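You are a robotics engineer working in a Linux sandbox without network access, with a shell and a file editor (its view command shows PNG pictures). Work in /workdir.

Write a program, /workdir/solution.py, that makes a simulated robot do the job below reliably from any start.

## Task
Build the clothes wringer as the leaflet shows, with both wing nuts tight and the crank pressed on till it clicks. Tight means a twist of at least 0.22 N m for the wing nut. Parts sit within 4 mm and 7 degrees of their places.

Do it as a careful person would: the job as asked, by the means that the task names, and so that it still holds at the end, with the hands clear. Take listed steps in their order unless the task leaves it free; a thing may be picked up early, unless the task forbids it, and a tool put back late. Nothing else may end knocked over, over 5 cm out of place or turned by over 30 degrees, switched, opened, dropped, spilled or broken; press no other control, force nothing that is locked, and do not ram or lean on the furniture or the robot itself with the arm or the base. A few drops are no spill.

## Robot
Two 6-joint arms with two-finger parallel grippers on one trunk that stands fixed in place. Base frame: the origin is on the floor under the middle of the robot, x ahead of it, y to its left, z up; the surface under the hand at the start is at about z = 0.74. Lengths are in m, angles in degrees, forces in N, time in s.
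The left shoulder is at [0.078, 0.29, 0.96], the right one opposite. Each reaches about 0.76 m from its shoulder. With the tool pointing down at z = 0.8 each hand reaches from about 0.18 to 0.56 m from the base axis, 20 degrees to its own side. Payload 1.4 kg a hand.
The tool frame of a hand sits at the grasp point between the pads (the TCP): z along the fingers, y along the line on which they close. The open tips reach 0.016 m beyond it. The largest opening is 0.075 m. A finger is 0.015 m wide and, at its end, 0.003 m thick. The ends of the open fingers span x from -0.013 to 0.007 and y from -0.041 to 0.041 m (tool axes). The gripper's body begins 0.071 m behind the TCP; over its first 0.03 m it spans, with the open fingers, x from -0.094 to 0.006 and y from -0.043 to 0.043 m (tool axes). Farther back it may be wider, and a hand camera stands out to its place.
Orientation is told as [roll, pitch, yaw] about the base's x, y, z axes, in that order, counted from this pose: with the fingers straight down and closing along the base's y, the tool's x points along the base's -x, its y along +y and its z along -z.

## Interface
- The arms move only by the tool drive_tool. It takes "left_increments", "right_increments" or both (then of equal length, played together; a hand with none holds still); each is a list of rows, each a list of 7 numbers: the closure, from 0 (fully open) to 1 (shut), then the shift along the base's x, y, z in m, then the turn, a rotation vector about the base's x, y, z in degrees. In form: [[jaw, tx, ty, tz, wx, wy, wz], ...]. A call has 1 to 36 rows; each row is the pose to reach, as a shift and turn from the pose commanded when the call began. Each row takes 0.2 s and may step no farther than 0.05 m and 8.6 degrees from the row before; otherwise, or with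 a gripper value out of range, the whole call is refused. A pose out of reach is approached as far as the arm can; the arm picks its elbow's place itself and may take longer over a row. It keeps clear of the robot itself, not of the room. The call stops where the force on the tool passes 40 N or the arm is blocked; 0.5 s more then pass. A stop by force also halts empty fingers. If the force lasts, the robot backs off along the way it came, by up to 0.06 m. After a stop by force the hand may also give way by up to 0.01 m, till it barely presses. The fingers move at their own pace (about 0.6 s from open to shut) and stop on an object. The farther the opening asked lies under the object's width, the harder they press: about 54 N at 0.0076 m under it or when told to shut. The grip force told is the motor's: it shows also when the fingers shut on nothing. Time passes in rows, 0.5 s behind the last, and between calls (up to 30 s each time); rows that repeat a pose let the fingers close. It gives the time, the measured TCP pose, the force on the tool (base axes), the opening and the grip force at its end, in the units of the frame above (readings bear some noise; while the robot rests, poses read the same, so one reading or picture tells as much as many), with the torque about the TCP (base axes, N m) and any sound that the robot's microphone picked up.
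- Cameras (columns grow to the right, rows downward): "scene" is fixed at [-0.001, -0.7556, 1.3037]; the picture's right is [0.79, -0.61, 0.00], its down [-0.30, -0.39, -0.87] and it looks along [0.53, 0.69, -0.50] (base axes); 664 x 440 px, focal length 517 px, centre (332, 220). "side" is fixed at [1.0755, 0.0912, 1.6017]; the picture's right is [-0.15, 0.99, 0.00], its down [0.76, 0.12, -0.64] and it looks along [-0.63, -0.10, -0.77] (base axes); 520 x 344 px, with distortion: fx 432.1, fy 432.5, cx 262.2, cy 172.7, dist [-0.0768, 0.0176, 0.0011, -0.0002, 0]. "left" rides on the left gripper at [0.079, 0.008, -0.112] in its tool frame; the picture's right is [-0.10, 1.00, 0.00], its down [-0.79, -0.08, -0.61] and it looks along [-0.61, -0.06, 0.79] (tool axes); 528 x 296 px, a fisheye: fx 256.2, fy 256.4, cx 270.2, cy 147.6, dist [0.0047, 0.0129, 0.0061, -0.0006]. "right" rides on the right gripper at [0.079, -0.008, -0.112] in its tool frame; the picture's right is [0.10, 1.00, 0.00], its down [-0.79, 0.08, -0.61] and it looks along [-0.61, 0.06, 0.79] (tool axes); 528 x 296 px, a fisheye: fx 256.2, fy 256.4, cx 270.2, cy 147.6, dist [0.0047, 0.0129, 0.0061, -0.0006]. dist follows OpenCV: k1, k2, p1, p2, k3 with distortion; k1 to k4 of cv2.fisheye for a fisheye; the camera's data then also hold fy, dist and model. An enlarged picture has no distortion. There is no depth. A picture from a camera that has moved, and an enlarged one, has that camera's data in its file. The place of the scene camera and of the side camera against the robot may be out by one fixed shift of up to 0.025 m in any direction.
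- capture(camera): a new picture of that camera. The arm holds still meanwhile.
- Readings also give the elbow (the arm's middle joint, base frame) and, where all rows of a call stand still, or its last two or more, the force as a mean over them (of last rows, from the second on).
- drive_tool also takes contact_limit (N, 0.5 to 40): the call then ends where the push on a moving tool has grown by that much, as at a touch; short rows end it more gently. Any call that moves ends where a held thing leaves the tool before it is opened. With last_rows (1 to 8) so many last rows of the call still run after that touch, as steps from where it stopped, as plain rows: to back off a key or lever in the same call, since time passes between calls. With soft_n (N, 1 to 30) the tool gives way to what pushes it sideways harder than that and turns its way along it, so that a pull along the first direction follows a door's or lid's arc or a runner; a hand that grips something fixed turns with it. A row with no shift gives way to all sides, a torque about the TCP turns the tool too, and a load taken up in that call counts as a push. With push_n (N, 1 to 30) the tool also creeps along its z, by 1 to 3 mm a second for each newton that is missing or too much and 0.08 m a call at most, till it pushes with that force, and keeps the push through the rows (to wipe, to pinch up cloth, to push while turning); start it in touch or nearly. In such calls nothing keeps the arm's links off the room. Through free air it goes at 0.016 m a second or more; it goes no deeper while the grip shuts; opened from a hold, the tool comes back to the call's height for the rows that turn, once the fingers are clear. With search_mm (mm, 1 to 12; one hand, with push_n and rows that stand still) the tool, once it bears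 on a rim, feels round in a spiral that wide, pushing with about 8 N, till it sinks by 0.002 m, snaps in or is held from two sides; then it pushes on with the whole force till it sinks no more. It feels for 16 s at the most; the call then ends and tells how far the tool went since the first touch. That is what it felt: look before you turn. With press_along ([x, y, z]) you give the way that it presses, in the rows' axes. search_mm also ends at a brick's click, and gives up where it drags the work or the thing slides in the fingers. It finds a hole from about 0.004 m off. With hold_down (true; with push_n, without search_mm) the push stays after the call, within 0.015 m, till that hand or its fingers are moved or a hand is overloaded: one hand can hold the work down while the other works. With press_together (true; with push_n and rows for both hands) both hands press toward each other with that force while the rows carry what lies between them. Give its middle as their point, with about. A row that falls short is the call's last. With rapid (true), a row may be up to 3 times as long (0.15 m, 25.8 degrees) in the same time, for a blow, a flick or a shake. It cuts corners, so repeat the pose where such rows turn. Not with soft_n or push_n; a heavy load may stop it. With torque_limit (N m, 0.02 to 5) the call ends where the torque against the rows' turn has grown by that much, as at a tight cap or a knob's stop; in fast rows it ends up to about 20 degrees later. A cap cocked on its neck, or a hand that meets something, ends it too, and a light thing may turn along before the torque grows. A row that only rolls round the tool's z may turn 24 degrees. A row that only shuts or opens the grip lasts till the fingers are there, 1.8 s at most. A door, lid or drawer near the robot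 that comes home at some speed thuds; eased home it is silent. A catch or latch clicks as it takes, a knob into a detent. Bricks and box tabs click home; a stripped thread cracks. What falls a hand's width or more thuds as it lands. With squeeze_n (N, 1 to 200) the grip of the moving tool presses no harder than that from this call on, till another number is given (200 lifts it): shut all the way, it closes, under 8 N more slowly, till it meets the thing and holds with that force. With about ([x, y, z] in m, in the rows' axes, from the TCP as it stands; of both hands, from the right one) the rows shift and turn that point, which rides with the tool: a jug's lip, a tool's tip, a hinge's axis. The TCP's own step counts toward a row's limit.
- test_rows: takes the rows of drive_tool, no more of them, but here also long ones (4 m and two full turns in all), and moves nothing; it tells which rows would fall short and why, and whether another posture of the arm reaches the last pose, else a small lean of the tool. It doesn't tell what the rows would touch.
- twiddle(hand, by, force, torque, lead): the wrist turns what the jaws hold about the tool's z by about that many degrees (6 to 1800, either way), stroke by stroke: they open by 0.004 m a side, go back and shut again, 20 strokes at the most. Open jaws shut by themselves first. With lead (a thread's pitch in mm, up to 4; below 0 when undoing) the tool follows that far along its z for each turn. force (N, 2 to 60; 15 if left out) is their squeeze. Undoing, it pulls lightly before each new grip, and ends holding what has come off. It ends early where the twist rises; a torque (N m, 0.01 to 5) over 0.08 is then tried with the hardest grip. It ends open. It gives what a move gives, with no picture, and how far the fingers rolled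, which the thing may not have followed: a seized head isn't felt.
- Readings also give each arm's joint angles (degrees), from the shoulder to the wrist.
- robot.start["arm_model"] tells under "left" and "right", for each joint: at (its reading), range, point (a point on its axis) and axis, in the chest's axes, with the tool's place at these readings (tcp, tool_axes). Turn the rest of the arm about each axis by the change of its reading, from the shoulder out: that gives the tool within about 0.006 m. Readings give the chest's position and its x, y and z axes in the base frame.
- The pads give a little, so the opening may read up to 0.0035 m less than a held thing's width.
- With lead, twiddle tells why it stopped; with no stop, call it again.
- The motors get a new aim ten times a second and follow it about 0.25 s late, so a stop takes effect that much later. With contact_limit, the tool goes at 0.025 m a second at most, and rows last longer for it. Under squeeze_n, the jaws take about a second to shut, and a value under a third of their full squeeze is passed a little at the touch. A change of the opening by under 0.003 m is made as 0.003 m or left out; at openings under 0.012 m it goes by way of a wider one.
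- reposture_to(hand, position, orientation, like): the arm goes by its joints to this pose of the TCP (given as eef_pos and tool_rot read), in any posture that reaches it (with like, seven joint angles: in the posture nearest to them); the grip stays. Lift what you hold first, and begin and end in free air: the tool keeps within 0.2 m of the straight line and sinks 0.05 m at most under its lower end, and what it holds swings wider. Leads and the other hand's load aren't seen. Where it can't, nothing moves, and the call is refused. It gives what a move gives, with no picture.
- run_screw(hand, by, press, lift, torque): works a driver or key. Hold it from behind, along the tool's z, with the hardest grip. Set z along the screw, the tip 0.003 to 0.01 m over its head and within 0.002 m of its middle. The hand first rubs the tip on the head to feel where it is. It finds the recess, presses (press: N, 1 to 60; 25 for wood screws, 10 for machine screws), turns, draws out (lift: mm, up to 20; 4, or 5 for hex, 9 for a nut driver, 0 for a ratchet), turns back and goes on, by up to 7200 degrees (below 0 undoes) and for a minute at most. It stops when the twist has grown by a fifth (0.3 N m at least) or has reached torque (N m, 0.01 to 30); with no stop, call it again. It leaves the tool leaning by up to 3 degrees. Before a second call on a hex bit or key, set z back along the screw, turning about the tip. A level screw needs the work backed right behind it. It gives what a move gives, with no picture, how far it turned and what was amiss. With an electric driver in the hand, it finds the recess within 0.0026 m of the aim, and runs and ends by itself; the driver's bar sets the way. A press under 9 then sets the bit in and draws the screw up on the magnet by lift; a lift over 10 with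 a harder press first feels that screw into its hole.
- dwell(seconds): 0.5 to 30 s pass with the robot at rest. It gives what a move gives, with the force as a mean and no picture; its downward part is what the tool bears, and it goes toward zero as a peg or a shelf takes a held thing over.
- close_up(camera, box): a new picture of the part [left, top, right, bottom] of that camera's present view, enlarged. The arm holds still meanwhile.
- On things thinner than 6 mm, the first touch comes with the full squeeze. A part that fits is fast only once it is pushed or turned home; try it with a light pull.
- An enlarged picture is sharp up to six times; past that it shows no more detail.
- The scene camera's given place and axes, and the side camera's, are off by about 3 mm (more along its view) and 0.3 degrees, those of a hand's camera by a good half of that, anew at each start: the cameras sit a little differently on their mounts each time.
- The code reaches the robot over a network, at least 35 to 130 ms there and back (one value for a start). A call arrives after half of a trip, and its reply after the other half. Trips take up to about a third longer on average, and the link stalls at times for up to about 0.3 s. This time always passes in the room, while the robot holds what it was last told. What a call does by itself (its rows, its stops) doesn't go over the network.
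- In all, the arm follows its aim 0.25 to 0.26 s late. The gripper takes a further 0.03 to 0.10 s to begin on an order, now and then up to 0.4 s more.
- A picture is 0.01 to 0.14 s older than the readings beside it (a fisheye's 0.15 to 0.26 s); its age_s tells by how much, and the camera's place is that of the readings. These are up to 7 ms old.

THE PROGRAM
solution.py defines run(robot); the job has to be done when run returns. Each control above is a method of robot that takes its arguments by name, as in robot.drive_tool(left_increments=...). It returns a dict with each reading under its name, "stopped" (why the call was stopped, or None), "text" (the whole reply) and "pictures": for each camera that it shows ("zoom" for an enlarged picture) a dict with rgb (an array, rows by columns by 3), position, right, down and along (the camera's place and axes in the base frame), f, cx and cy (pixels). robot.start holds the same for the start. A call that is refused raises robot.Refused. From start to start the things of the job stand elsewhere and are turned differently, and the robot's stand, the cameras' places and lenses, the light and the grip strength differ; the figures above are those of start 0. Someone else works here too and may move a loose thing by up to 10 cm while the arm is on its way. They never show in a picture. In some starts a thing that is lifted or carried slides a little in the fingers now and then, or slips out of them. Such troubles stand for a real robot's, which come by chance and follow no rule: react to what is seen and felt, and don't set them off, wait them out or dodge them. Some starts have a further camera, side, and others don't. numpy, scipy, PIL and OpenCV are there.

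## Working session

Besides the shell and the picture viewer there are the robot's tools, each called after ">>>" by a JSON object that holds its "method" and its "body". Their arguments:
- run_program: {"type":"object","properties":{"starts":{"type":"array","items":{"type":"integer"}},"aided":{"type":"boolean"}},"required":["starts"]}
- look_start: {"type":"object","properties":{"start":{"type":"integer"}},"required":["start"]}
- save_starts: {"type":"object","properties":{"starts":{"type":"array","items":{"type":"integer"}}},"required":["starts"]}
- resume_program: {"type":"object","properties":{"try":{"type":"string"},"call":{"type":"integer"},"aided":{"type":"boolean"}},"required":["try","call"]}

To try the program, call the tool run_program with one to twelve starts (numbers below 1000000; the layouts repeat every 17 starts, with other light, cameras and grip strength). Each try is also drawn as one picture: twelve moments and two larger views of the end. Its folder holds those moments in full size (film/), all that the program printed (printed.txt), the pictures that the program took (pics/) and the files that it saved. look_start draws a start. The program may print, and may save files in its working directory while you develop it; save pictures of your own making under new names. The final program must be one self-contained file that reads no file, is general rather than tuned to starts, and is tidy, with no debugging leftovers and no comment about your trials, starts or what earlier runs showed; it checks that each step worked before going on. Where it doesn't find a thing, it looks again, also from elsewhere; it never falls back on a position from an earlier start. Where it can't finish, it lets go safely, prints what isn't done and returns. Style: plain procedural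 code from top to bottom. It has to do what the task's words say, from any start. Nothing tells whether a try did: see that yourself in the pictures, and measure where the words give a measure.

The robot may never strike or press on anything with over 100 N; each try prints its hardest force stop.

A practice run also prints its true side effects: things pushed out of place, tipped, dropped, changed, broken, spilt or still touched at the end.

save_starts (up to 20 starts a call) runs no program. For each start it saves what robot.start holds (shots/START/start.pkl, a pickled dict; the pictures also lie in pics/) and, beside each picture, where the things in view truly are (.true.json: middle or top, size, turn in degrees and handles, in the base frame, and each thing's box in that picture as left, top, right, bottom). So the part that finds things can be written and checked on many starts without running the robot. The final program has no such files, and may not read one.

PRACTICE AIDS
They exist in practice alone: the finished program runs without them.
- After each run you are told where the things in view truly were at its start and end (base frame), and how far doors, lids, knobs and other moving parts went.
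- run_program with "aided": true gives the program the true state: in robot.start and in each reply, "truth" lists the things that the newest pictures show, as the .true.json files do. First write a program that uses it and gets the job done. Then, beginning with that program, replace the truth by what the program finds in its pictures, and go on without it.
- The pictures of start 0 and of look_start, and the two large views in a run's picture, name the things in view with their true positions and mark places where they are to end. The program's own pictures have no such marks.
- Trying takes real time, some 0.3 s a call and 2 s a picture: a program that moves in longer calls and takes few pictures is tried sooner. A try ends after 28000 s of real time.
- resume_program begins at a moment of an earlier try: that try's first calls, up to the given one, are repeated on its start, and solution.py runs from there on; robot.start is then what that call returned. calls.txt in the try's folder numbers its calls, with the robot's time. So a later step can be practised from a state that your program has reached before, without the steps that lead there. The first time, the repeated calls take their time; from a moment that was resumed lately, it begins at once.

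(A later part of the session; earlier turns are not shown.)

```bash
cd /workdir && cat src/60_sight.py && cat src/90_fitting.py
```

```text
# ---------------------------------------------------------------- looking with the hands' cameras

GOOD_FIT = 0.42


def eye_of(arm):
    return apply(true_pose(arm), arm.mount[:3, 3])


def in_lens(arm, points, tools=None):
    """Where the hand's fisheye shows points, as the hand stands or at true poses, and how far within its picture that is."""
    local = apply(inverse((true_pose(arm) if tools is None else tools) @ arm.mount), points)
    angles = np.arctan2(np.linalg.norm(local[..., :2], axis=-1), local[..., 2])
    pixels = (arm.lens['cx'], arm.lens['cy']) + arm.lens['f'] * angles[..., None] * unit(local[..., :2])
    return pixels, np.minimum(pixels, arm.lens['rgb'].shape[1::-1] - pixels).min(-1)


def snap(arm, point, radius):
    """An enlarged picture of what lies within the radius of a point."""
    distance = np.linalg.norm(point - eye_of(arm))
    half = np.clip(arm.lens['f'] * np.arctan2(radius, distance), 25, 145)
    middle = in_lens(arm, point)[0].clip(half, np.array(arm.lens['rgb'].shape[1::-1]) - half)
    box = [int(edge) for edge in (*(middle - half), *(middle + half))]
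    view = make_view(cell.robot.close_up(camera=arm.name, box=box)['pictures']['zoom'])
    view.arm, view.reading, view.width, view.other_arm = arm, arm.reading, arm.width, arm_bodies(other_arm(arm))
    age_errors()
    update_view(view)
    return view


def update_view(view):
    tool = true_pose(view.arm, view.reading)
    view.pose = tool @ view.arm.mount
    view.screens = [(model, tool @ offset) for model, offset in gripper(view.width)[:3]] + view.other_arm + [(STAND, np.eye(4))]


def find_fingers(arm):
    """Corrects the camera's place on the hand from where it shows the fingers."""
    view = snap(arm, apply(true_pose(arm), -0.015 * Z), 0.06)
    view.pose, view.screens = arm.mount, [(HAND, np.eye(4))]
    fit = refine([view], gripper(arm.width)[:2], arm.mount[:3, 3], spread_of(2 * MM, 0.15), (14, 8, 4, 3))
    if fit.score > 0.3:
        arm.mount = inverse(fit.motion) @ arm.mount


def effects_on(thing, pivot):
    """How the filter's errors shift a thing's point and turn the thing."""
    effects = np.zeros((6, len(cell.errors)))
    if cell.frame in (thing, thing.holder):
        effects[:, FRAME_ERRORS] = carried(cell.frame.pose, pivot)
    elif thing.holder is not None:
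        effects[:, thing.holder.errors] = error_effects(thing.holder, thing.holder.joints, pivot)
    if thing is cell.subject:
        effects[:, SUBJECT_ERRORS] = carried(place_of(thing) @ pose(thing.model.centre), pivot)
    return effects


def doubt_against_frame(thing, pivot):
    effects = effects_on(thing, pivot) - effects_on(cell.frame, pivot)
    return effects @ cell.doubt @ effects.T


def take_up(thing, shift, degrees):
    """Makes the thing the subject, its pose in doubt by so much along and about the base's axes."""
    cell.subject = thing
    set_doubt(SUBJECT_ERRORS, spread_of(shift, degrees, place_of(thing)[:3, :3].T))


def upset(thing):
    """What the filter's doubt grows by if the frame or the subject has slid on the table or between the pads, or been shifted."""
    extra, errors = np.zeros_like(cell.doubt), FRAME_ERRORS if thing is cell.frame else SUBJECT_ERRORS
    if thing.holder in cell.arms:
        extra[errors, errors] = spread_of((6 * MM, 0.5 * MM, 6 * MM), (1, 10, 1), thing.pose[:3, :3].T)
    elif thing.holder is None and thing.model.size > 0.1:
        extra[errors, errors] = spread_of((8 * MM, 8 * MM, 0.1 * MM), (0.02, 0.02, 2), thing.pose[:3, :3].T)
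    else:
        extra[errors, errors] = spread_of(6 * MM, min(10, 0.3 / thing.model.size))
    return extra


def fit_in(view, thing, doubt):
    """Fits a thing to the view near its expected pose. The evidence weighs the edges met against the surprise.

    A roller's soft outline tells little of how it tips toward the camera, and a few of the frame's rounded edges little of its turn.
    """
    place = place_of(thing)
    screens = bodies_of(other for other in cell.things if other is not thing)
    shown = visible_edges(view, thing.model, place, screens)
    points = apply(place, thing.model.points[shown] if len(shown) else thing.model.centre[None])
    pivot, levers = points.mean(0), np.sqrt(points.var(0).sum() - points.var(0)) + MM
    effects = effects_on(thing, pivot)
    effects[:, view.arm.errors] -= error_effects(view.arm, joints_for(view.arm, view.reading), pivot)
    expected = effects @ doubt @ effects.T
    fit = register(view, (thing.model, place), pivot, 2 * expected + spread_of(0.7 * MM, 0.3), screens)
    shift, spin = difference(fit.motion @ pose(pivot), pose(pivot))
    sight = view.pose[:3, 3] - pivot
    angles = 0.1 + 0.01 / thing.model.size + np.array([3, 3, 0]) * ('roller' in thing.kind)
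    flaws = spread_of(np.linalg.norm(sight) * np.array([0.001, 0.001, 0.003]), angles, facing(unit(sight)))
    flaws[3:, 3:] += np.diag(0.6 * MM / levers) ** 2 * (thing is cell.frame)
    fit.twist, fit.effects, fit.doubt = np.r_[shift, np.radians(spin)], effects, doubt
    fit.weight = np.linalg.solve(np.eye(6) + fit.information @ (flaws + expected), fit.information)
    fit.evidence = fit.count * (fit.score - GOOD_FIT + 0.05 * (thing.kind == 'spring')) - fit.twist @ fit.weight @ fit.twist / 3
    return fit


def learn(view, fit):
    """Updates the filter, and the poses that it looks after, with a fit."""
    linked = fit.doubt @ fit.effects.T
    cell.errors += linked @ fit.weight @ fit.twist
    cell.doubt = fit.doubt - linked @ fit.weight @ linked.T
    cell.doubt = (cell.doubt + cell.doubt.T) / 2
    for body, errors, centre in ((cell.frame, FRAME_ERRORS, 0), (cell.subject, SUBJECT_ERRORS, 1)):
        if body is not None:
            pivot, twist = pose(centre * body.model.centre), cell.errors[errors]
            body.pose = body.pose @ pivot @ pose(twist[:3], rot(np.degrees(twist[3:]))) @ inverse(pivot)
        cell.errors[errors] = 0
    cell.table = cell.frame.pose[2, 3]
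    update_view(view)


def observe(view, thing, least=3, bold=True):
    """Measures the frame or the subject in the view, if bold also where it may have slid. Tells whether it was seen."""
    fit = fit_in(view, thing, cell.doubt)
    usual_score, usual_surprise = (0.47, 40) if thing is cell.frame else (0.62, 20)
    if bold and fit.count > 25 and (fit.score < usual_score or fit.twist @ fit.weight @ fit.twist > usual_surprise):
        bolder = fit_in(view, thing, cell.doubt + upset(thing))
        bolder.evidence -= 6 + 0.06 * bolder.count
        fit = max(fit, bolder, key=lambda fit: fit.evidence)
    if fit.evidence > least:
        learn(view, fit)
    return fit.evidence > least


def directions(leans, bearings):
    """Unit vectors that lean from the vertical by so many degrees, toward each of the bearings."""
    return [rot(Z, bearing) @ rot(Y, lean) @ Z for lean in leans for bearing in bearings]


def facing(side):
    """A rotation whose z axis points against the side."""
    return Rotation.align_vectors([-side], [Z])[0].as_matrix()


def look_from(arm, points, distance, sides, costs=None, avoid=()):
    """Moves the camera to see one or more points from one of the sides, the cheaper or else the earlier the better.

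    The distance may differ from side to side. Tells whether the camera got there.
    """
    points, tools, merits = np.atleast_2d(points), [], []
    eyes = points.mean(0) + np.reshape(distance, (-1, 1)) * sides
    for side, eye, cost in zip(sides, eyes, np.linspace(0, 15, len(sides)) if costs is None else costs):
        for raised in (15, 5):
            tools += list(pose(eye, rot(side, np.arange(0, 360, 20)) @ facing(side) @ rot(X, -raised)))
            merits += [raised / 3 - cost] * 18
    tools = np.array(tools) @ inverse(arm.mount)
    joints = postures_for(arm, tools)
    merits += leeway(joints).clip(None, 12) - np.abs(joints - arm.joints).max(1) / 20 - np.abs(joints[:, 5]) / 15
    movers = gripper(arm.width) + [(thing.model, thing.pose) for thing in held_by(arm)]
    if len(points) > 1:
        masked = screened(movers[:3], arm.mount[:3, 3], apply(inverse(tools), points).reshape(-1, 3), 4 * MM)
        merits -= 15 * (masked.reshape(len(tools), -1) | (in_lens(arm, points, tools)[1] < 25)).sum(1)
    usable = np.flatnonzero((leeway(joints) > 2) & (height_of(movers, tools) > cell.table + 0.03))
    usable = usable[clearance(movers, tools[usable], surroundings(arm) + list(avoid), 0.025) > 0.02]
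    for index in usable[np.argsort(-merits[usable])][:30 + len(sides) // 3]:
        apart = clearance(arm_bodies(arm, tools[index], arm.width), np.eye(4)[None], avoid, 0.025)[0]
        postures = route(arm, tools[index]) if min(apart, room_along(arm, joints[[index]])[0]) > 0.018 else None
        if postures is not None:
            travel(arm, tools[index], postures)
            return True
    return False


def blur_from(eye, point, thing, screens):
    """The 6 x 6 spread that a close picture of a point, taken from the eye, would leave in a thing's pose."""
    view = SimpleNamespace(pose=pose(eye, facing(unit(eye - point))), f=264 / 0.06 * np.linalg.norm(eye - point), cx=264, cy=264,
                           rgb=np.empty((528, 528, 0)), screens=screens)
    place, information = place_of(thing), inverse(spread_of(0.02, 10))
    index = visible_edges(view, thing.model, place, bodies_of(other for other in cell.things if other is not thing), most=150)
    if len(index):
        points = apply(place, thing.model.points[index])
        slopes = edge_slopes(view, points, edge_pixels(view, points, thing.model.tangents[index] @ place[:3, :3].T)[1], point)
        information += slopes.T @ slopes / 20
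    return inverse(information)


# ---------------------------------------------------------------- fitting parts into their seats

FASTENERS = {'wing nut': 7 * MM, 'crank': 10 * MM}
OVER_BEARINGS = 26 * MM


def site_points(seat, level):
    """The seat's sites with the part at that distance from its place."""
    return apply(cell.frame.pose, apply(seat.place, seat.sites) - level * seat.way)


def across(seat, vectors):
    """The two components, in the frame's axes, that lie across the seat's way."""
    return np.delete(vectors, np.abs(seat.way).argmax(), axis=-1)


def vagueness(seat, spread):
    """How large a spread of a site's place is against the seat's aim, and along the way against 2 mm."""
    axes = cell.frame.pose[:3, :3]
    sizes = np.sqrt(np.diag(axes.T @ spread[:3, :3] @ axes))
    return max(*across(seat, sizes) / seat.aim, sizes @ np.abs(seat.way) / (2 * MM))


def vantages(arm, thing, seat, level):
    """For near and far looks at a part before its seat: the points looked at, the distances, the sides and their costs.

    A look costs the more, the less it would tell of how the part lies to its seat, and if it has been tried.
    """
    points, screens = site_points(seat, level), arm_bodies(other_arm(arm))
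    sides = np.array(2 * directions((22, 40, 60, 78), 180 - arm.side * np.arange(-60, 121, 15)))
    far = np.arange(len(sides)) >= len(sides) / 2
    distances = 0.22 + 0.07 * far + 0.4 * np.ptp(points[:, 1])
    eyes = points.mean(0) + distances[:, None] * sides
    costs = sum((10 * (np.linalg.norm(eyes - eye, axis=1) < 0.12) for eye in seat.eyes), 3.0 * far)
    for point in points:
        belief = inverse(doubt_against_frame(thing, point) + spread_of(0.7 * MM, 0.3))
        for number, eye in enumerate(eyes):
            blur = sum(blur_from(eye, point, body, screens) for body in (cell.frame, thing))
            costs[number] += 25 * np.log(vagueness(seat, inverse(belief + inverse(blur)))) / len(points)
    return points, distances, sides, costs


def post_camera(arm, seat, looks, avoid=()):
    """Brings a hand's camera to the best of the looks that it can reach. Tells whether there was one."""
    posted = look_from(arm, *looks, avoid)
    seat.eyes += [eye_of(arm)] * posted
    return posted


def post_watcher(arm, thing, seat, level):
    """Has the other hand watch the held part and the frame, out of the working hand's way. Tells whether it sees the frame."""
    watcher, last, seen = other_arm(arm), part_at(seat, seat.height) @ inverse(thing.pose), set()
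    tools = [last, last @ pose(-0.06 * Z), shifted(last, 0.06 * Z)]
    if thing.kind == 'wing nut':
        tools += [about(cell.frame.pose @ seat.place, turn(Z, -angle)) @ last for angle in (STROKE / 2, STROKE)]
    avoid = [body for tool in tools for body in arm_bodies(arm, tool, 0.06)]
    for enough in (1.3, 1.8, np.inf):
        if not post_camera(watcher, seat, vantages(watcher, thing, seat, level), avoid):
            break
        seen = measure([watcher], thing, seat, level, 0.2) | measure([watcher], thing, seat, level)
        if len(seen) == 2 and all(vagueness(seat, doubt_against_frame(thing, point)) < enough for point in site_points(seat, level)):
            break
    return 'frame' in seen


def measure(cameras, thing, seat, level, radius=0.06):
    """Looks at the frame and the part at the seat's sites. Returns the kinds of those that were seen."""
    points = site_points(seat, level)
    seen = set()
    for camera in cameras:
        screens = bodies_of([cell.frame]) + [body for arm in cell.arms for body in arm_bodies(arm)[:3]]
        shown = [point for point in points if in_lens(camera, point)[1] > 0
                 and screened(screens, eye_of(camera), point + block((-15, 15), (-15, 15), (5, 20)) * MM).mean() < 0.8]
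        close = shown and radius < 0.1 and seat.kind != 'drip pan'
        for point, reach in [(point, radius) for point in shown] if close else [(points.mean(0), 0.2)]:
            view = snap(camera, point, reach)
            framed = observe(view, cell.frame, 6)
            seen |= {'frame'} if framed else set()
            seen |= {thing.kind} if observe(view, thing, bold=framed or thing.holder is not other_arm(camera)) else set()
    return seen


def part_at(seat, level):
    """The pose that is aimed at for the part at that distance from its place."""
    return cell.frame.pose @ shifted(seat.goal, seat.aside - level * seat.way)


def offsets(thing, seat, level):
    """How far the part's sites lie from where they are aimed at for a level, in the frame's axes."""
    symmetry = min(symmetries(thing.kind), key=lambda symmetry: gap(seat.place @ symmetry, seat.goal)[1])
    sites = apply(inverse(symmetry), seat.sites)
    return (apply(place_of(thing), sites) - apply(part_at(seat, level), sites)) @ cell.frame.pose[:3, :3]


def level_of(thing, seat):
    """How far the part's hindmost site has still to go."""
    return (-offsets(thing, seat, 0) @ seat.way).max()


def line_up(arm, thing, seat, cameras, level):
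    for attempt in range(6):
        tool = part_at(seat, level) @ inverse(thing.pose)
        if clearance(gripper(arm.width), tool[None], obstacles_for(thing))[0] < -MM:
            raise RuntimeError(f'the {thing.kind} has shifted in the fingers')
        settle(arm, tool, cell.frame.pose[:3, :3] @ seat.way)
        if attempt > 1 and gap(true_pose(arm), tool)[0] > 7 * MM:
            raise RuntimeError(f'something holds the {thing.kind} back')
        if thing.kind not in measure(cameras, thing, seat, level):
            check_hold(arm, thing)
        if (np.abs(across(seat, offsets(thing, seat, level))) < seat.aim).all():
            break


def rub(arm, thing, seat, radius):
    """Leads a plank round a small circle while it bears lightly on its pins, so that its holes drop over them.

    It may turn between the pads meanwhile.
    """
    tool = part_at(seat, min(seat.mouth - 5 * MM, level_of(thing, seat) - 4 * MM)) @ inverse(thing.pose)
    circle = [shifted(tool, radius * rot(Z, angle) @ X) for angle in range(0, 420, 30)]
    work(arm, circle + [tool] * 2, 0.002)
    cell.doubt += upset(thing) / 36


def ease_in(arm, thing, seat, cameras, level):
    """Moves the part on to a level, a large one with more pushes if it lags. Tells whether its guides have taken it."""
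    way, taken = cell.frame.pose[:3, :3] @ seat.way, max(seat.mouth - 4 * MM, level + 2 * MM)
    for push in range({'feed board': 4, 'bridge': 3, 'crank': 1}.get(thing.kind, 1 + (thing.kind in LARGE_PARTS))):
        if thing.kind in PLANKS and push and level_of(thing, seat) > seat.mouth - 4 * MM:
            rub(arm, thing, seat, (2 if thing.kind == 'bridge' else 0.5 + 1.5 * push) * MM)
            work(arm, [part_at(seat, level) @ inverse(thing.pose)] * 2, 0.002)
        else:
            drive(arm, [shifted(arm.command, (level_of(thing, seat) - level) * way)] * 3, 0.002)
        measure(cameras, thing, seat, level)
        if level_of(thing, seat) < min(taken, level + (2 + 3 * (push > 0)) * MM):
            break
    if thing.kind == 'drip pan':
        return level_of(thing, seat) < seat.mouth and (np.abs(across(seat, offsets(thing, seat, level).mean(0))) < seat.aim).all()
    if thing.kind == 'wing nut':
        return start_thread(arm, seat, part_at(seat, seat.height) @ inverse(thing.pose))
    if thing.kind == 'crank':
        return slide_on(arm, thing, seat, cameras)
    astray = thing.kind in PLANKS and (np.abs(across(seat, offsets(thing, seat, level) + seat.aside)) > 3.3 * seat.aim).any()
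    return level_of(thing, seat) < taken and not astray


def slide_on(arm, crank, seat, cameras):
    """Pushes the held crank lightly along the shaft. Tells whether it got so far that it will hang there."""
    for force in (1.5, 3, 4.5, 6):
        if level_of(crank, seat) < seat.height:
            break
        arm.thrusts = [(crank.pose[:3, 3], force * cell.frame.pose[:3, 1])]
        drive(arm, [arm.command] * 3, 0.003)
        measure(cameras, crank, seat, seat.height)
    relax(arm)
    return level_of(crank, seat) < seat.height + 3 * MM


def lower(arm, distance):
    """Lowers a held part between its guides in short stretches, until it has gone so far or sticks."""
    start = true_pose(arm)
    for depth in np.linspace(0, distance, int(distance / 0.02) + 2)[1:]:
        target = shifted(start, -depth * Z)
        if work(arm, [target] * 2, 0.007) or gap(true_pose(arm), target)[0] > 0.008:
            return relax(arm)


def insert(arm, thing, seat):
    """Lines the held part up before its seat, eases it in as far as the height of its release and lets go.

    If it lands on its guides instead, it is lifted and tried again, aimed a little aside and watched from elsewhere.
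    """
    def tool(level):
        return part_at(seat, level) @ inverse(thing.pose)

    park(other_arm(arm))
    seat.aside, hover, entered = np.zeros(3), seat.mouth + 4 * MM, max(seat.height, seat.mouth - 0.01)
    arm.tried.append(tool(seat.height))
    travel(arm, tool(hover + 0.014))
    check_hold(arm, thing)
    seen = measure([arm], thing, seat, hover + 0.014)
    cameras = [arm] + [other_arm(arm)] * post_watcher(arm, thing, seat, hover + 0.014)
    if 'frame' not in seen and len(cameras) < 2:
        cell.doubt += upset(cell.frame)
        raise RuntimeError('the frame is not seen where it was')
    for attempt in range(5):
        line_up(arm, thing, seat, cameras, hover)
        if ease_in(arm, thing, seat, cameras, entered):
            break
        miss = offsets(thing, seat, hover).mean(0) * (1 - np.abs(seat.way))
        if thing.kind != 'drip pan':
            seat.aside = rot(seat.way, 120) @ seat.aside if attempt else -seat.aim.mean() * unit(miss)
        glide(arm, shifted(true_pose(arm), -0.015 * cell.frame.pose[:3, :3] @ seat.way), pace=0.005)
        check_hold(arm, thing)
        if attempt % 2 == (thing.kind not in PLANKS):
            cameras = [arm] + [other_arm(arm)] * post_watcher(arm, thing, seat, level_of(thing, seat))
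    else:
        raise RuntimeError(f'the {thing.kind} does not go in')
    seat.aside = np.zeros(3)
    if 'roller' in thing.kind:
        lower(arm, level_of(thing, seat) - OVER_BEARINGS - 0.014)
        line_up(arm, thing, seat, cameras, OVER_BEARINGS)
        entered = OVER_BEARINGS
    if seat.height < entered and thing.kind != 'crank':
        lower(arm, np.clip(level_of(thing, seat), entered - 5 * MM, entered + 3 * MM) - seat.height)
    if thing.borne > 2:
        thing.borne = 0.0
        limit_sag(arm)
        drive(arm, [arm.command] * 2, 0.004)
    hand_over(thing, cell.frame)
    if thing.kind in FASTENERS:
        seat.goal = pose(seat.place[:3, 3], thing.pose[:3, :3])
    else:
        thing.pose = seat.goal = min(seat.place @ symmetries(thing.kind), key=lambda place: gap(place, seat.goal)[1])
    seat.part = thing
    let_go(arm, thing.width)
    check_seat(seat, cameras)


def sits(seat, cameras):
    """Whether the cameras show the part in its seat; a fastener need only be started."""
    thing, rest = seat.part, FASTENERS.get(seat.kind, 0)
    thing.pose = shifted(seat.goal, -rest / 2 * seat.way)
    doubt = 1.5 * MM + np.abs(seat.way) * rest / 3
    if thing.kind == 'wing nut':
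        seen = any([look_at_nut(camera, thing, doubt) for camera in cameras])
    else:
        take_up(thing, doubt, 1.5)
        seen = thing.kind in measure(cameras, thing, seat, rest / 2)
    upright = 'roller' in thing.kind or rest or abs(thing.pose[2, 2]) > np.cos(np.radians(6))
    shift = apply(thing.pose, thing.model.centre) - apply(seat.goal, thing.model.centre) if not rest else offsets(thing, seat, 0)[0]
    return (seen and upright and -3 * MM < level_of(thing, seat) < rest + 2.5 * MM
            and np.linalg.norm(across(seat, shift)) < (3 if thing.kind == 'drip pan' else 3.8) * MM
            and np.abs(across(seat, offsets(thing, seat, 0))).max() < 6 * MM)


def find_stray(thing, seat, views):
    """Gives a part the pose in which it has stuck in its guides, or in which a plank has come to lie by its pins.

    Tells whether there is such a pose.
    """
    def evidence(level):
        thing.pose = shifted(seat.goal, -level * seat.way)
        take_up(thing, 4 * MM, min(8, 0.4 / thing.model.size))
        return sum(fit_in(view, thing, cell.doubt).evidence for view in views)

    if thing.kind not in PLANKS:
        evidence(max(np.arange(0, seat.mouth + 0.012, 0.008), key=evidence))
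        return True
    known, middle = parts_known(but=thing), apply(cell.frame.pose, seat.place[:3, 3])
    rotations = [cell.frame.pose[:3, :3] @ rot(Z, yaw) @ rot(X, tilt) @ rot(Y, lean)
                 for yaw, tilt, lean in block((-4, 0, 4), (-3, 0, 3), range(-54, 55, 18))]
    finds = [weigh(led_by(view, views), thing.kind, place, known) for view in views for level in middle[2] + np.array([0, 0.012])
             for place in candidates(view, thing.kind, rotations, level, middle[:2] - 0.05, middle[:2] + 0.05, known, 4)]
    best = max(finds, key=lambda find: find.evidence)
    thing.pose = inverse(cell.frame.pose) @ best.place
    take_up(thing, MM, 1)
    return best.evidence > 30


def check_seat(seat, cameras):
    """Makes sure that the part sits, if need be by looks from elsewhere. If it doesn't, it is a loose part again."""
    if cameras and sits(seat, cameras):
        return
    thing, views, times_high = seat.part, [], 0
    arm = cell.arms[int(seat.place[1, 3] < 0)]
    for arm in (arm, arm, other_arm(arm)):
        thing.pose = shifted(seat.goal, -seat.mouth * seat.way)
        park(other_arm(arm))
        thing.pose = seat.goal
        take_up(thing, 4 * MM, 2)
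        looks = vantages(arm, thing, seat, 0)
        thing.pose = shifted(seat.goal, -seat.mouth * seat.way)
        if post_camera(arm, seat, looks):
            views.append(snap(arm, site_points(seat, seat.mouth / 2).mean(0), thing.model.size + seat.mouth / 2 + 0.03))
            observe(views[-1], cell.frame, 6)
            if sits(seat, [arm]):
                return
            times_high += level_of(thing, seat) > FASTENERS.get(seat.kind, 5 * MM) + 4 * MM
        if times_high > 1:
            break
    seat.part = None
    if not (views and find_stray(thing, seat, views) and sum(observe(view, thing, 8) for view in views)):
        lose(thing, 'is not in its seat')
    hand_over(thing, None)
    raise RuntimeError(f'the {thing.kind} sits amiss')
```

```bash
cd /workdir && cat src/95_job.py src/89_crank.py src/88_nuts.py src/80_seats.py; cat dev/dry.sh; cat dev/build.py
```

```text
# ---------------------------------------------------------------- the job

MOST_TROUBLES = 11
MOST_STEPS = 40


def held_things():
    return [thing for arm in cell.arms for thing in held_by(arm)]


def look_for(seat):
    """Searches the table for a missing part. If it isn't there, it may be in its seat after all, which is checked next."""
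    search(seat.kind)
    if lacking(seat.kind):
        seat.part, seat.troubles = make_thing(seat.kind, seat.goal, cell.frame), seat.troubles + 3
        cell.things.append(seat.part)
        raise RuntimeError(f'a {seat.kind} is missing')


def advance(seat):
    """Takes the next step toward filling a seat."""
    if seat.part is not None:
        if seat.kind == 'wing nut':
            tighten(seat)
        if seat.kind == 'crank':
            press_crank(seat)
        seat.done = True
    elif held_things():
        carry_on(held_things()[0], seat)
    elif lacking(seat.kind):
        look_for(seat)
    else:
        if seat.kind == 'crank':
            find_shaft(seat)
        loose = [thing for thing in held_by(None) if thing.kind == seat.kind]
        on_frame = [thing for thing in loose if middle_of(thing)[2] > cell.table + 0.06]
        pick_up(*choose_pick(on_frame or loose, seat))


def recover(seat):
    """After a trouble, finds out how things stand. A part that keeps giving trouble is laid down, to be taken anew."""
    for arm in cell.arms:
        relax(arm)
        for thing in held_by(arm):
            check_hold(arm, thing)
            if seat.troubles % 3 == 0:
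                put_away(arm, thing)
            else:
                pull_free(arm, thing)
        if not held_by(arm) and finger_room(arm) < 0.01 and seat.troubles % 4:
            let_go(arm, arm.width)
    regain_frame()
    if seat.part is not None:
        check_seat(seat, [])


def fill(seat):
    """Fills a seat step by step, and goes on from where things are if a step goes wrong."""
    step = advance
    for arm in cell.arms:
        arm.tried = []
    for _ in range(MOST_STEPS):
        try:
            step(seat)
            step = advance
        except cell.mishaps as trouble:
            print(f'{seat.kind}: {trouble}')
            seat.troubles, step = seat.troubles + 1, recover
        if seat.done or seat.troubles > MOST_TROUBLES:
            break
    if not seat.done:
        raise RuntimeError(f'the {seat.kind} could not be fitted')


def clear_hand(arm):
    relax(arm)
    for thing in held_by(arm):
        put_away(arm, thing)
    park(arm)


def run(robot):
    set_up(robot)
    cell.seats = leaflet_seats()
    try:
        find_frame()
        survey()
        for seat in cell.seats:
            fill(seat)
    except cell.mishaps as trouble:
        print(f'Giving up: {trouble}')
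    for arm in cell.arms:
        try:
            clear_hand(arm)
        except cell.mishaps as trouble:
            print(f'The {arm.name} hand is not clear: {trouble}')
    undone = [seat.kind for seat in cell.seats if not seat.done]
    print('Not done: ' + ', '.join(undone) if undone else 'The wringer is built.')


# ---------------------------------------------------------------- pressing the crank on
# The right hand's shut fingertips push on the crank's hub while the left hand's hold the frame against them.

FINGERTIPS = np.array([3, 0, 16]) * MM
HUB_BACK = -5.7 * MM * Y
CHEEK = np.array([0, 134.7, 50]) * MM


def find_shaft(seat):
    """Moves the crank's seat onto the grey roller's axis, which has some play in the frame."""
    arm, roller = cell.arms[1], next(thing for thing in cell.things if thing.kind == 'grey roller')
    park(other_arm(arm))
    roller.pose = pose(89.2 * MM * Z)
    take_up(roller, np.array([1.5, 2.5, 0.7]) * MM, (0.2, 0.01, 0.5))
    tip = in_frame(0, -0.155, 0.09)
    for leans, bearings in (((30, 40, 20), (260, 240, 220)), ((70, 60, 50), (220, 200, 240))):
        if look_from(arm, tip, 0.2, directions(leans, bearings)):
            view = snap(arm, tip, 0.06)
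            observe(view, cell.frame, 6)
            observe(view, roller)
    seat.place[[0, 2], 3] = apply(roller.pose, -0.168 * Y)[[0, 2]]
    cell.sounds = ''


def push_pose(arm, point, force):
    """The tool pose, as nearly in line with the force as reach and room allow, with which to push on a point."""
    tools = np.array([tool_pose(point, tilt, yaw_of(cell.frame.pose) - arm.side * yaw, roll) @ pose(-FINGERTIPS)
                      for tilt in range(40, 91, 5) for yaw in range(30, 101, 5) for roll in range(-180, 180, 15)])
    joints = postures_for(arm, tools)
    room = np.minimum.reduce([leeway(joints), leeway(joints + yielding(arm, joints, point, force)),
                              leeway(postures_for(arm, shifted(tools, -0.03 * unit(force))))])
    merits = 40 * tools[:, :3, 2] @ unit(force) - 30 / room.clip(0.1)
    for index in np.argsort(-merits)[:(room > 3).sum()]:
        if room_along(arm, postures_for(arm, shifted(tools[[index]], -0.015 * unit(force))), 0)[0] > 0.009:
            return tools[index]
    raise RuntimeError(f'the {arm.name} hand has no room to push')


def touch(arm, thing, spot, force, give=0.0):
    """Sets the shut fingertips on a spot of the frame or the subject, ready to push with up to that force.

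    They go on by as much as the thing will give without force. Returns the point at which they are aimed.
    """
    def tool(away):
        return pose(apply(place_of(thing), spot) - away * unit(force), rotation) @ pose(-FINGERTIPS)

    set_jaws(arm, 0)
    rotation = push_pose(arm, apply(place_of(thing), spot), force)[:3, :3]
    travel(arm, tool(0.025))
    for away in (0.012, 0.007, 0.007, 0.007):
        view = snap(arm, apply(place_of(thing), spot), 0.07)
        seen = observe(view, cell.frame, 6)
        if not (seen if thing is cell.frame else observe(view, thing)):
            raise RuntimeError(f'the {thing.kind} is not seen before the fingertips')
        if gap(true_pose(arm), tool(0.007))[0] < 2 * MM:
            break
        settle(arm, tool(away), unit(force), 0.006)
    work(arm, [tool(0), tool(-give)], 0.004)
    return apply(tool(-give), FINGERTIPS)


def push(arm, point, force):
    """Pushes on a point with the fingertips, and leads them back if they wander. Tells whether they may push on."""
    stray = np.cross(unit(force), np.cross(apply(true_pose(arm), FINGERTIPS) - point, unit(force)))
    if np.linalg.norm(stray) > 0.012:
        return False
    arm.thrusts = [(FINGERTIPS, force)]
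    stopped = drive(arm, [shifted(arm.command, stray.clip(-2 * MM, 2 * MM) - stray)] * 3, 0.008)
    return not stopped and np.linalg.norm(arm.force) < 33


def clicked():
    return 'snap' in cell.sounds or 'click' in cell.sounds


def press_crank(seat):
    left, right = cell.arms
    way = cell.frame.pose[:3, 1]
    if not clicked():
        cheek = touch(left, cell.frame, CHEEK, -16 * way)
        take_up(seat.part, 1.5 * MM, 3)
        hub = touch(right, seat.part, HUB_BACK, 30 * way, max(level_of(seat.part, seat) - 2 * MM, 0))
        for arm, point, force in [(left, cheek, -6), (left, cheek, -12)] + [(right, hub, force) for force in range(3, 34, 3)]:
            if not push(arm, point, force * way) or clicked():
                break
        for arm in (right, left):
            relax(arm)
            glide(arm, shifted(true_pose(arm), 0.03 * arm.side * way), pace=0.008)
    if not clicked():
        raise RuntimeError('the crank did not click')


# ---------------------------------------------------------------- turning the wing nuts
# The studs are out of reach for an upright hand, so a nearly level hand swings about them in quarter turns.
# It holds the nut by the wings' ends and along the wings by turns.

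PITCH = MM
TIGHT = 0.37
SWING_OPENING = 0.052


def swing_pose(nut, heading):
    """The tool's pose for holding a nut on its stud, for one heading of the hand or many."""
    return pose(place_of(nut)[:3, 3], rot(Z, heading)) @ tool_pose((2 * MM, 0, 14.5 * MM), 70)


def heading_of(arm):
    along = true_pose(arm)[:3, 2]
    return np.degrees(np.arctan2(along[1], along[0]))


def swing_end(arm, nut):
    """The heading at which the strokes end, so that they lie in the middle of the hand's room."""
    headings = np.arange(-120, 121, 5)
    tools = swing_pose(nut, headings)
    free = reach_costs(arm, tools, [pose(0.03 * Z)]) < 1.5
    free &= clearance(gripper(SWING_OPENING)[2:], tools, surroundings(arm), 0.02) > 0.012
    if free.sum() < 20:
        raise RuntimeError('there is no room to turn the wing nut')
    return max(headings[free].min(), headings[free].mean() - 50)


def swing(arm, nut, heading, **options):
    start = heading_of(arm)
    return work(arm, swing_pose(nut, np.linspace(start, heading, int(abs(heading - start) / 7.2) + 2))[1:], **options)


def look_at_nut(arm, nut, doubt):
    """Measures a nut on its stud, however its wings stand. Tells whether it is there."""
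    def evidence(yaw):
        nut.pose = expected @ turn(Z, yaw)
        take_up(nut, doubt, (0.5, 0.5, 10))
        return fit_in(view, nut, cell.doubt).evidence

    view, expected = snap(arm, middle_of(nut), 0.045), nut.pose
    evidence(max(range(-90, 90, 30), key=evidence))
    seen = observe(view, nut, 0)
    observe(view, cell.frame, 6, bold=False)
    return seen


def follow_nut(arm, seat, slide):
    """Measures a nut that is known to be on its stud, while the frame may have slid by so much under the hand."""
    nut = seat.part
    nut.pose = pose((*seat.place[:2, 3], nut.pose[2, 3]), rot(Z, yaw_of(nut.pose)))
    cell.doubt[FRAME_ERRORS, FRAME_ERRORS] += spread_of((slide, slide, 0), (0, 0, 100 * slide))
    return look_at_nut(arm, nut, np.array([0.2, 0.2, 0.4]) * MM)


def stroke(arm, nut, end):
    """Grips the nut and turns it toward a heading, in small steps once it bears. Tells whether it got tight."""
    set_jaws(arm, 0)
    start, width, bearing = heading_of(arm), arm.width, False
    for _ in range(25):
        if bearing:
            stopped = swing(arm, nut, heading_of(arm) - 5)
        else:
            stopped = swing(arm, nut, end, torque_limit=0.25)
        twist = arm.torque[2] * (not stopped)
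        bearing = stopped or twist > 0.15
        if twist > TIGHT or heading_of(arm) < end + 4 or arm.width < width - 1.2 * MM:
            break
    turned_by = heading_of(arm) - start
    nut.pose = shifted(nut.pose @ turn(Z, turned_by), turned_by / 360 * PITCH * Z)
    set_jaws(arm, SWING_OPENING)
    return twist > TIGHT


def tighten(seat):
    def next_heading():
        return end + 15 + (yaw_of(place_of(nut)) + 3 - end - 15) % 90

    nut, arm = seat.part, cell.arms[int(seat.place[1, 3] < 0)]
    park(other_arm(arm))
    set_jaws(arm, SWING_OPENING)
    end = swing_end(arm, nut)
    travel(arm, shifted(swing_pose(nut, next_heading()), 0.02 * Z))
    follow_nut(arm, seat, MM)
    glide(arm, swing_pose(nut, next_heading()), pace=0.007)
    for _ in range(45):
        seen = follow_nut(arm, seat, MM) or follow_nut(arm, seat, 5 * MM)
        if abs(next_heading() - heading_of(arm)) > 3:
            swing(arm, nut, next_heading())
        if not seen or stroke(arm, nut, end):
            break
        swing(arm, nut, next_heading())
    else:
        seen = False
    tight = seen and nut.pose[2, 3] < seat.place[2, 3] + 2 * MM and follow_nut(arm, seat, 4 * MM)
    let_go(arm, SWING_OPENING)
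    cell.doubt += upset(cell.frame) / 4
    if not tight:
        raise RuntimeError('the wing nut is not tight')
    regain_frame()


def start_thread(arm, seat, tool):
    """Gives the held nut its first quarter turn. Tells whether it then withstands a light pull."""
    work(arm, [about(cell.frame.pose @ seat.place, turn(Z, -angle)) @ tool for angle in np.linspace(0, STROKE, 13)[1:]])
    height = arm.reading[2, 3]
    drive(arm, [shifted(arm.command, 0.01 * Z)] * 2, 0.004)
    caught = arm.reading[2, 3] < height + 3 * MM
    if caught:
        drive(arm, [shifted(arm.command, -0.008 * Z)], 0.004)
    return caught


# ---------------------------------------------------------------- where the parts belong, in the frame's axes

def make_seat(kind, point, mouth, heights, cost=0.0, way=-Z, sites=((0, 0, 0),), aim=(1.2, 0.5)):
    """A part's place, given in mm. Coming along the way, the part meets its guides at the mouth's distance from there.

    It may be let go at the heights, each mm of which has a cost; a release is (lean, cost, height). The sites are the points of the part that
    have to be brought within the aim, across and along the rollers.
    """
    releases = [(np.eye(4), cost * height, height * MM) for height in heights]
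    place = pose(np.array(point) * MM)
    return SimpleNamespace(kind=kind, place=place, goal=place.copy(), mouth=mouth * MM, way=way, releases=releases, aside=np.zeros(3),
                           sites=np.array(sites) * MM, aim=np.array(aim) * MM, part=None, done=False, troubles=0, eyes=[])


def pan_seat():
    seat = make_seat('drip pan', (0, 0, 12.5), 5, (1,), sites=((-50, 95, 0), (-50, -95, 0)), aim=(1.8, 1.8))
    seat.releases += [(about(pose(-0.05 * X), turn(Y, -lean)), lean / 10, MM) for lean in (10, 20, 30)]
    return seat


def board_seat(x):
    seat = make_seat('feed board', (x, 0, 97), 14.5, (1, 4, 7, 9), 0.2, sites=((0, 126, 0), (0, -126, 0)), aim=(1, 1))
    seat.releases += [(turn(Y, side * lean), cost, height * MM) for side in (1, -1)
                      for lean, height, cost in ((6, 4, 2.5), (6, 7, 3.5), (6, 9, 5), (12, 7, 7.5), (12, 9, 10))]
    return seat


def leaflet_seats():
    """The seats in the order of the leaflet's steps."""
    ends = (126, -126)
    holes = [(0, y, 0) for y in ends]
    return [
        pan_seat(),
        *(make_seat('bottom bearing', (0, y, 70), 115, range(17, 100, 10), 0.05) for y in ends),
        make_seat('grey roller', (0, 0, 89.2), 108, (1,), sites=holes, aim=(3, 1.5)),
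        *(make_seat('tall bearing', (0, y, 90), 95, range(1, 72, 10), 0.05) for y in ends),
        make_seat('cream roller', (0, 0, 134.2), 63, (1,), sites=holes, aim=(3, 1.5)),
        *(make_seat('pinned bearing', (0, y, 135), 50, (12, 18, 24, 30, 36), 0.05) for y in ends),
        *(make_seat('spring', (0, y, 153), 14, (2, 5, 8, 10), 0.2, aim=(1, 1)) for y in ends),
        make_seat('bridge', (0, 0, 185), 21, (1, 5, 9), 0.2, sites=((-20.7, 126, 0), (20.7, -126, 0)), aim=(0.7, 0.7)),
        *(make_seat('wing nut', (-20.7 * np.sign(y), y, 198), 8, (3.5,), aim=(0.7, 0.7)) for y in ends),
        board_seat(56.5),
        board_seat(-56.5),
        make_seat('crank', (0, -168, 89.2), 23, (6,), way=Y, sites=((0, 18, 0),), aim=(0.8, 0.8)),
    ]
#!/bin/bash
# dry.sh a b S1 S2 : dry runs of two layouts
export OMP_NUM_THREADS=1 OPENBLAS_NUM_THREADS=1; a=$1; b=$2; shift; shift
for s in "$@"; do python3 -u /workdir/dev/fake.py $s $a $b > /tmp/f$s.txt 2>&1 & done; wait
for s in "$@"; do echo "--- $s"; grep -v -E " M | settle|took|ended|sits|push|==" /tmp/f$s.txt | cut -c1-120 | sed -E 's/ +/ /g; s/\[ /[/g'; tail -1 /tmp/f$s.txt; done
import sys,glob
# usage: build.py final | [experiment.py] [resume-checkpoint]
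src=''.join(open(f).read() for f in sorted(glob.glob('/workdir/src/*.py')))
args=sys.argv[1:]
if args!=['final']:
    src+=open('/workdir/dev/hook.py').read()+open('/workdir/dev/hook2.py').read()
    ck=[a for a in args if ':' in a];R=None
    if ck:
        run,n=ck[0].split(':');R=glob.glob('/workdir/runs/%s*/st/*%04d.pkl'%(run,int(n)));R=sorted(R)[-1];print(R)
    src+=f'RESUME={R!r}\n'
    for a in args:
        if a.endswith('.py'): src+=open('/workdir/dev/'+a).read()
compile(src,'solution.py','exec');open('/workdir/solution.py','w').write(src)
```

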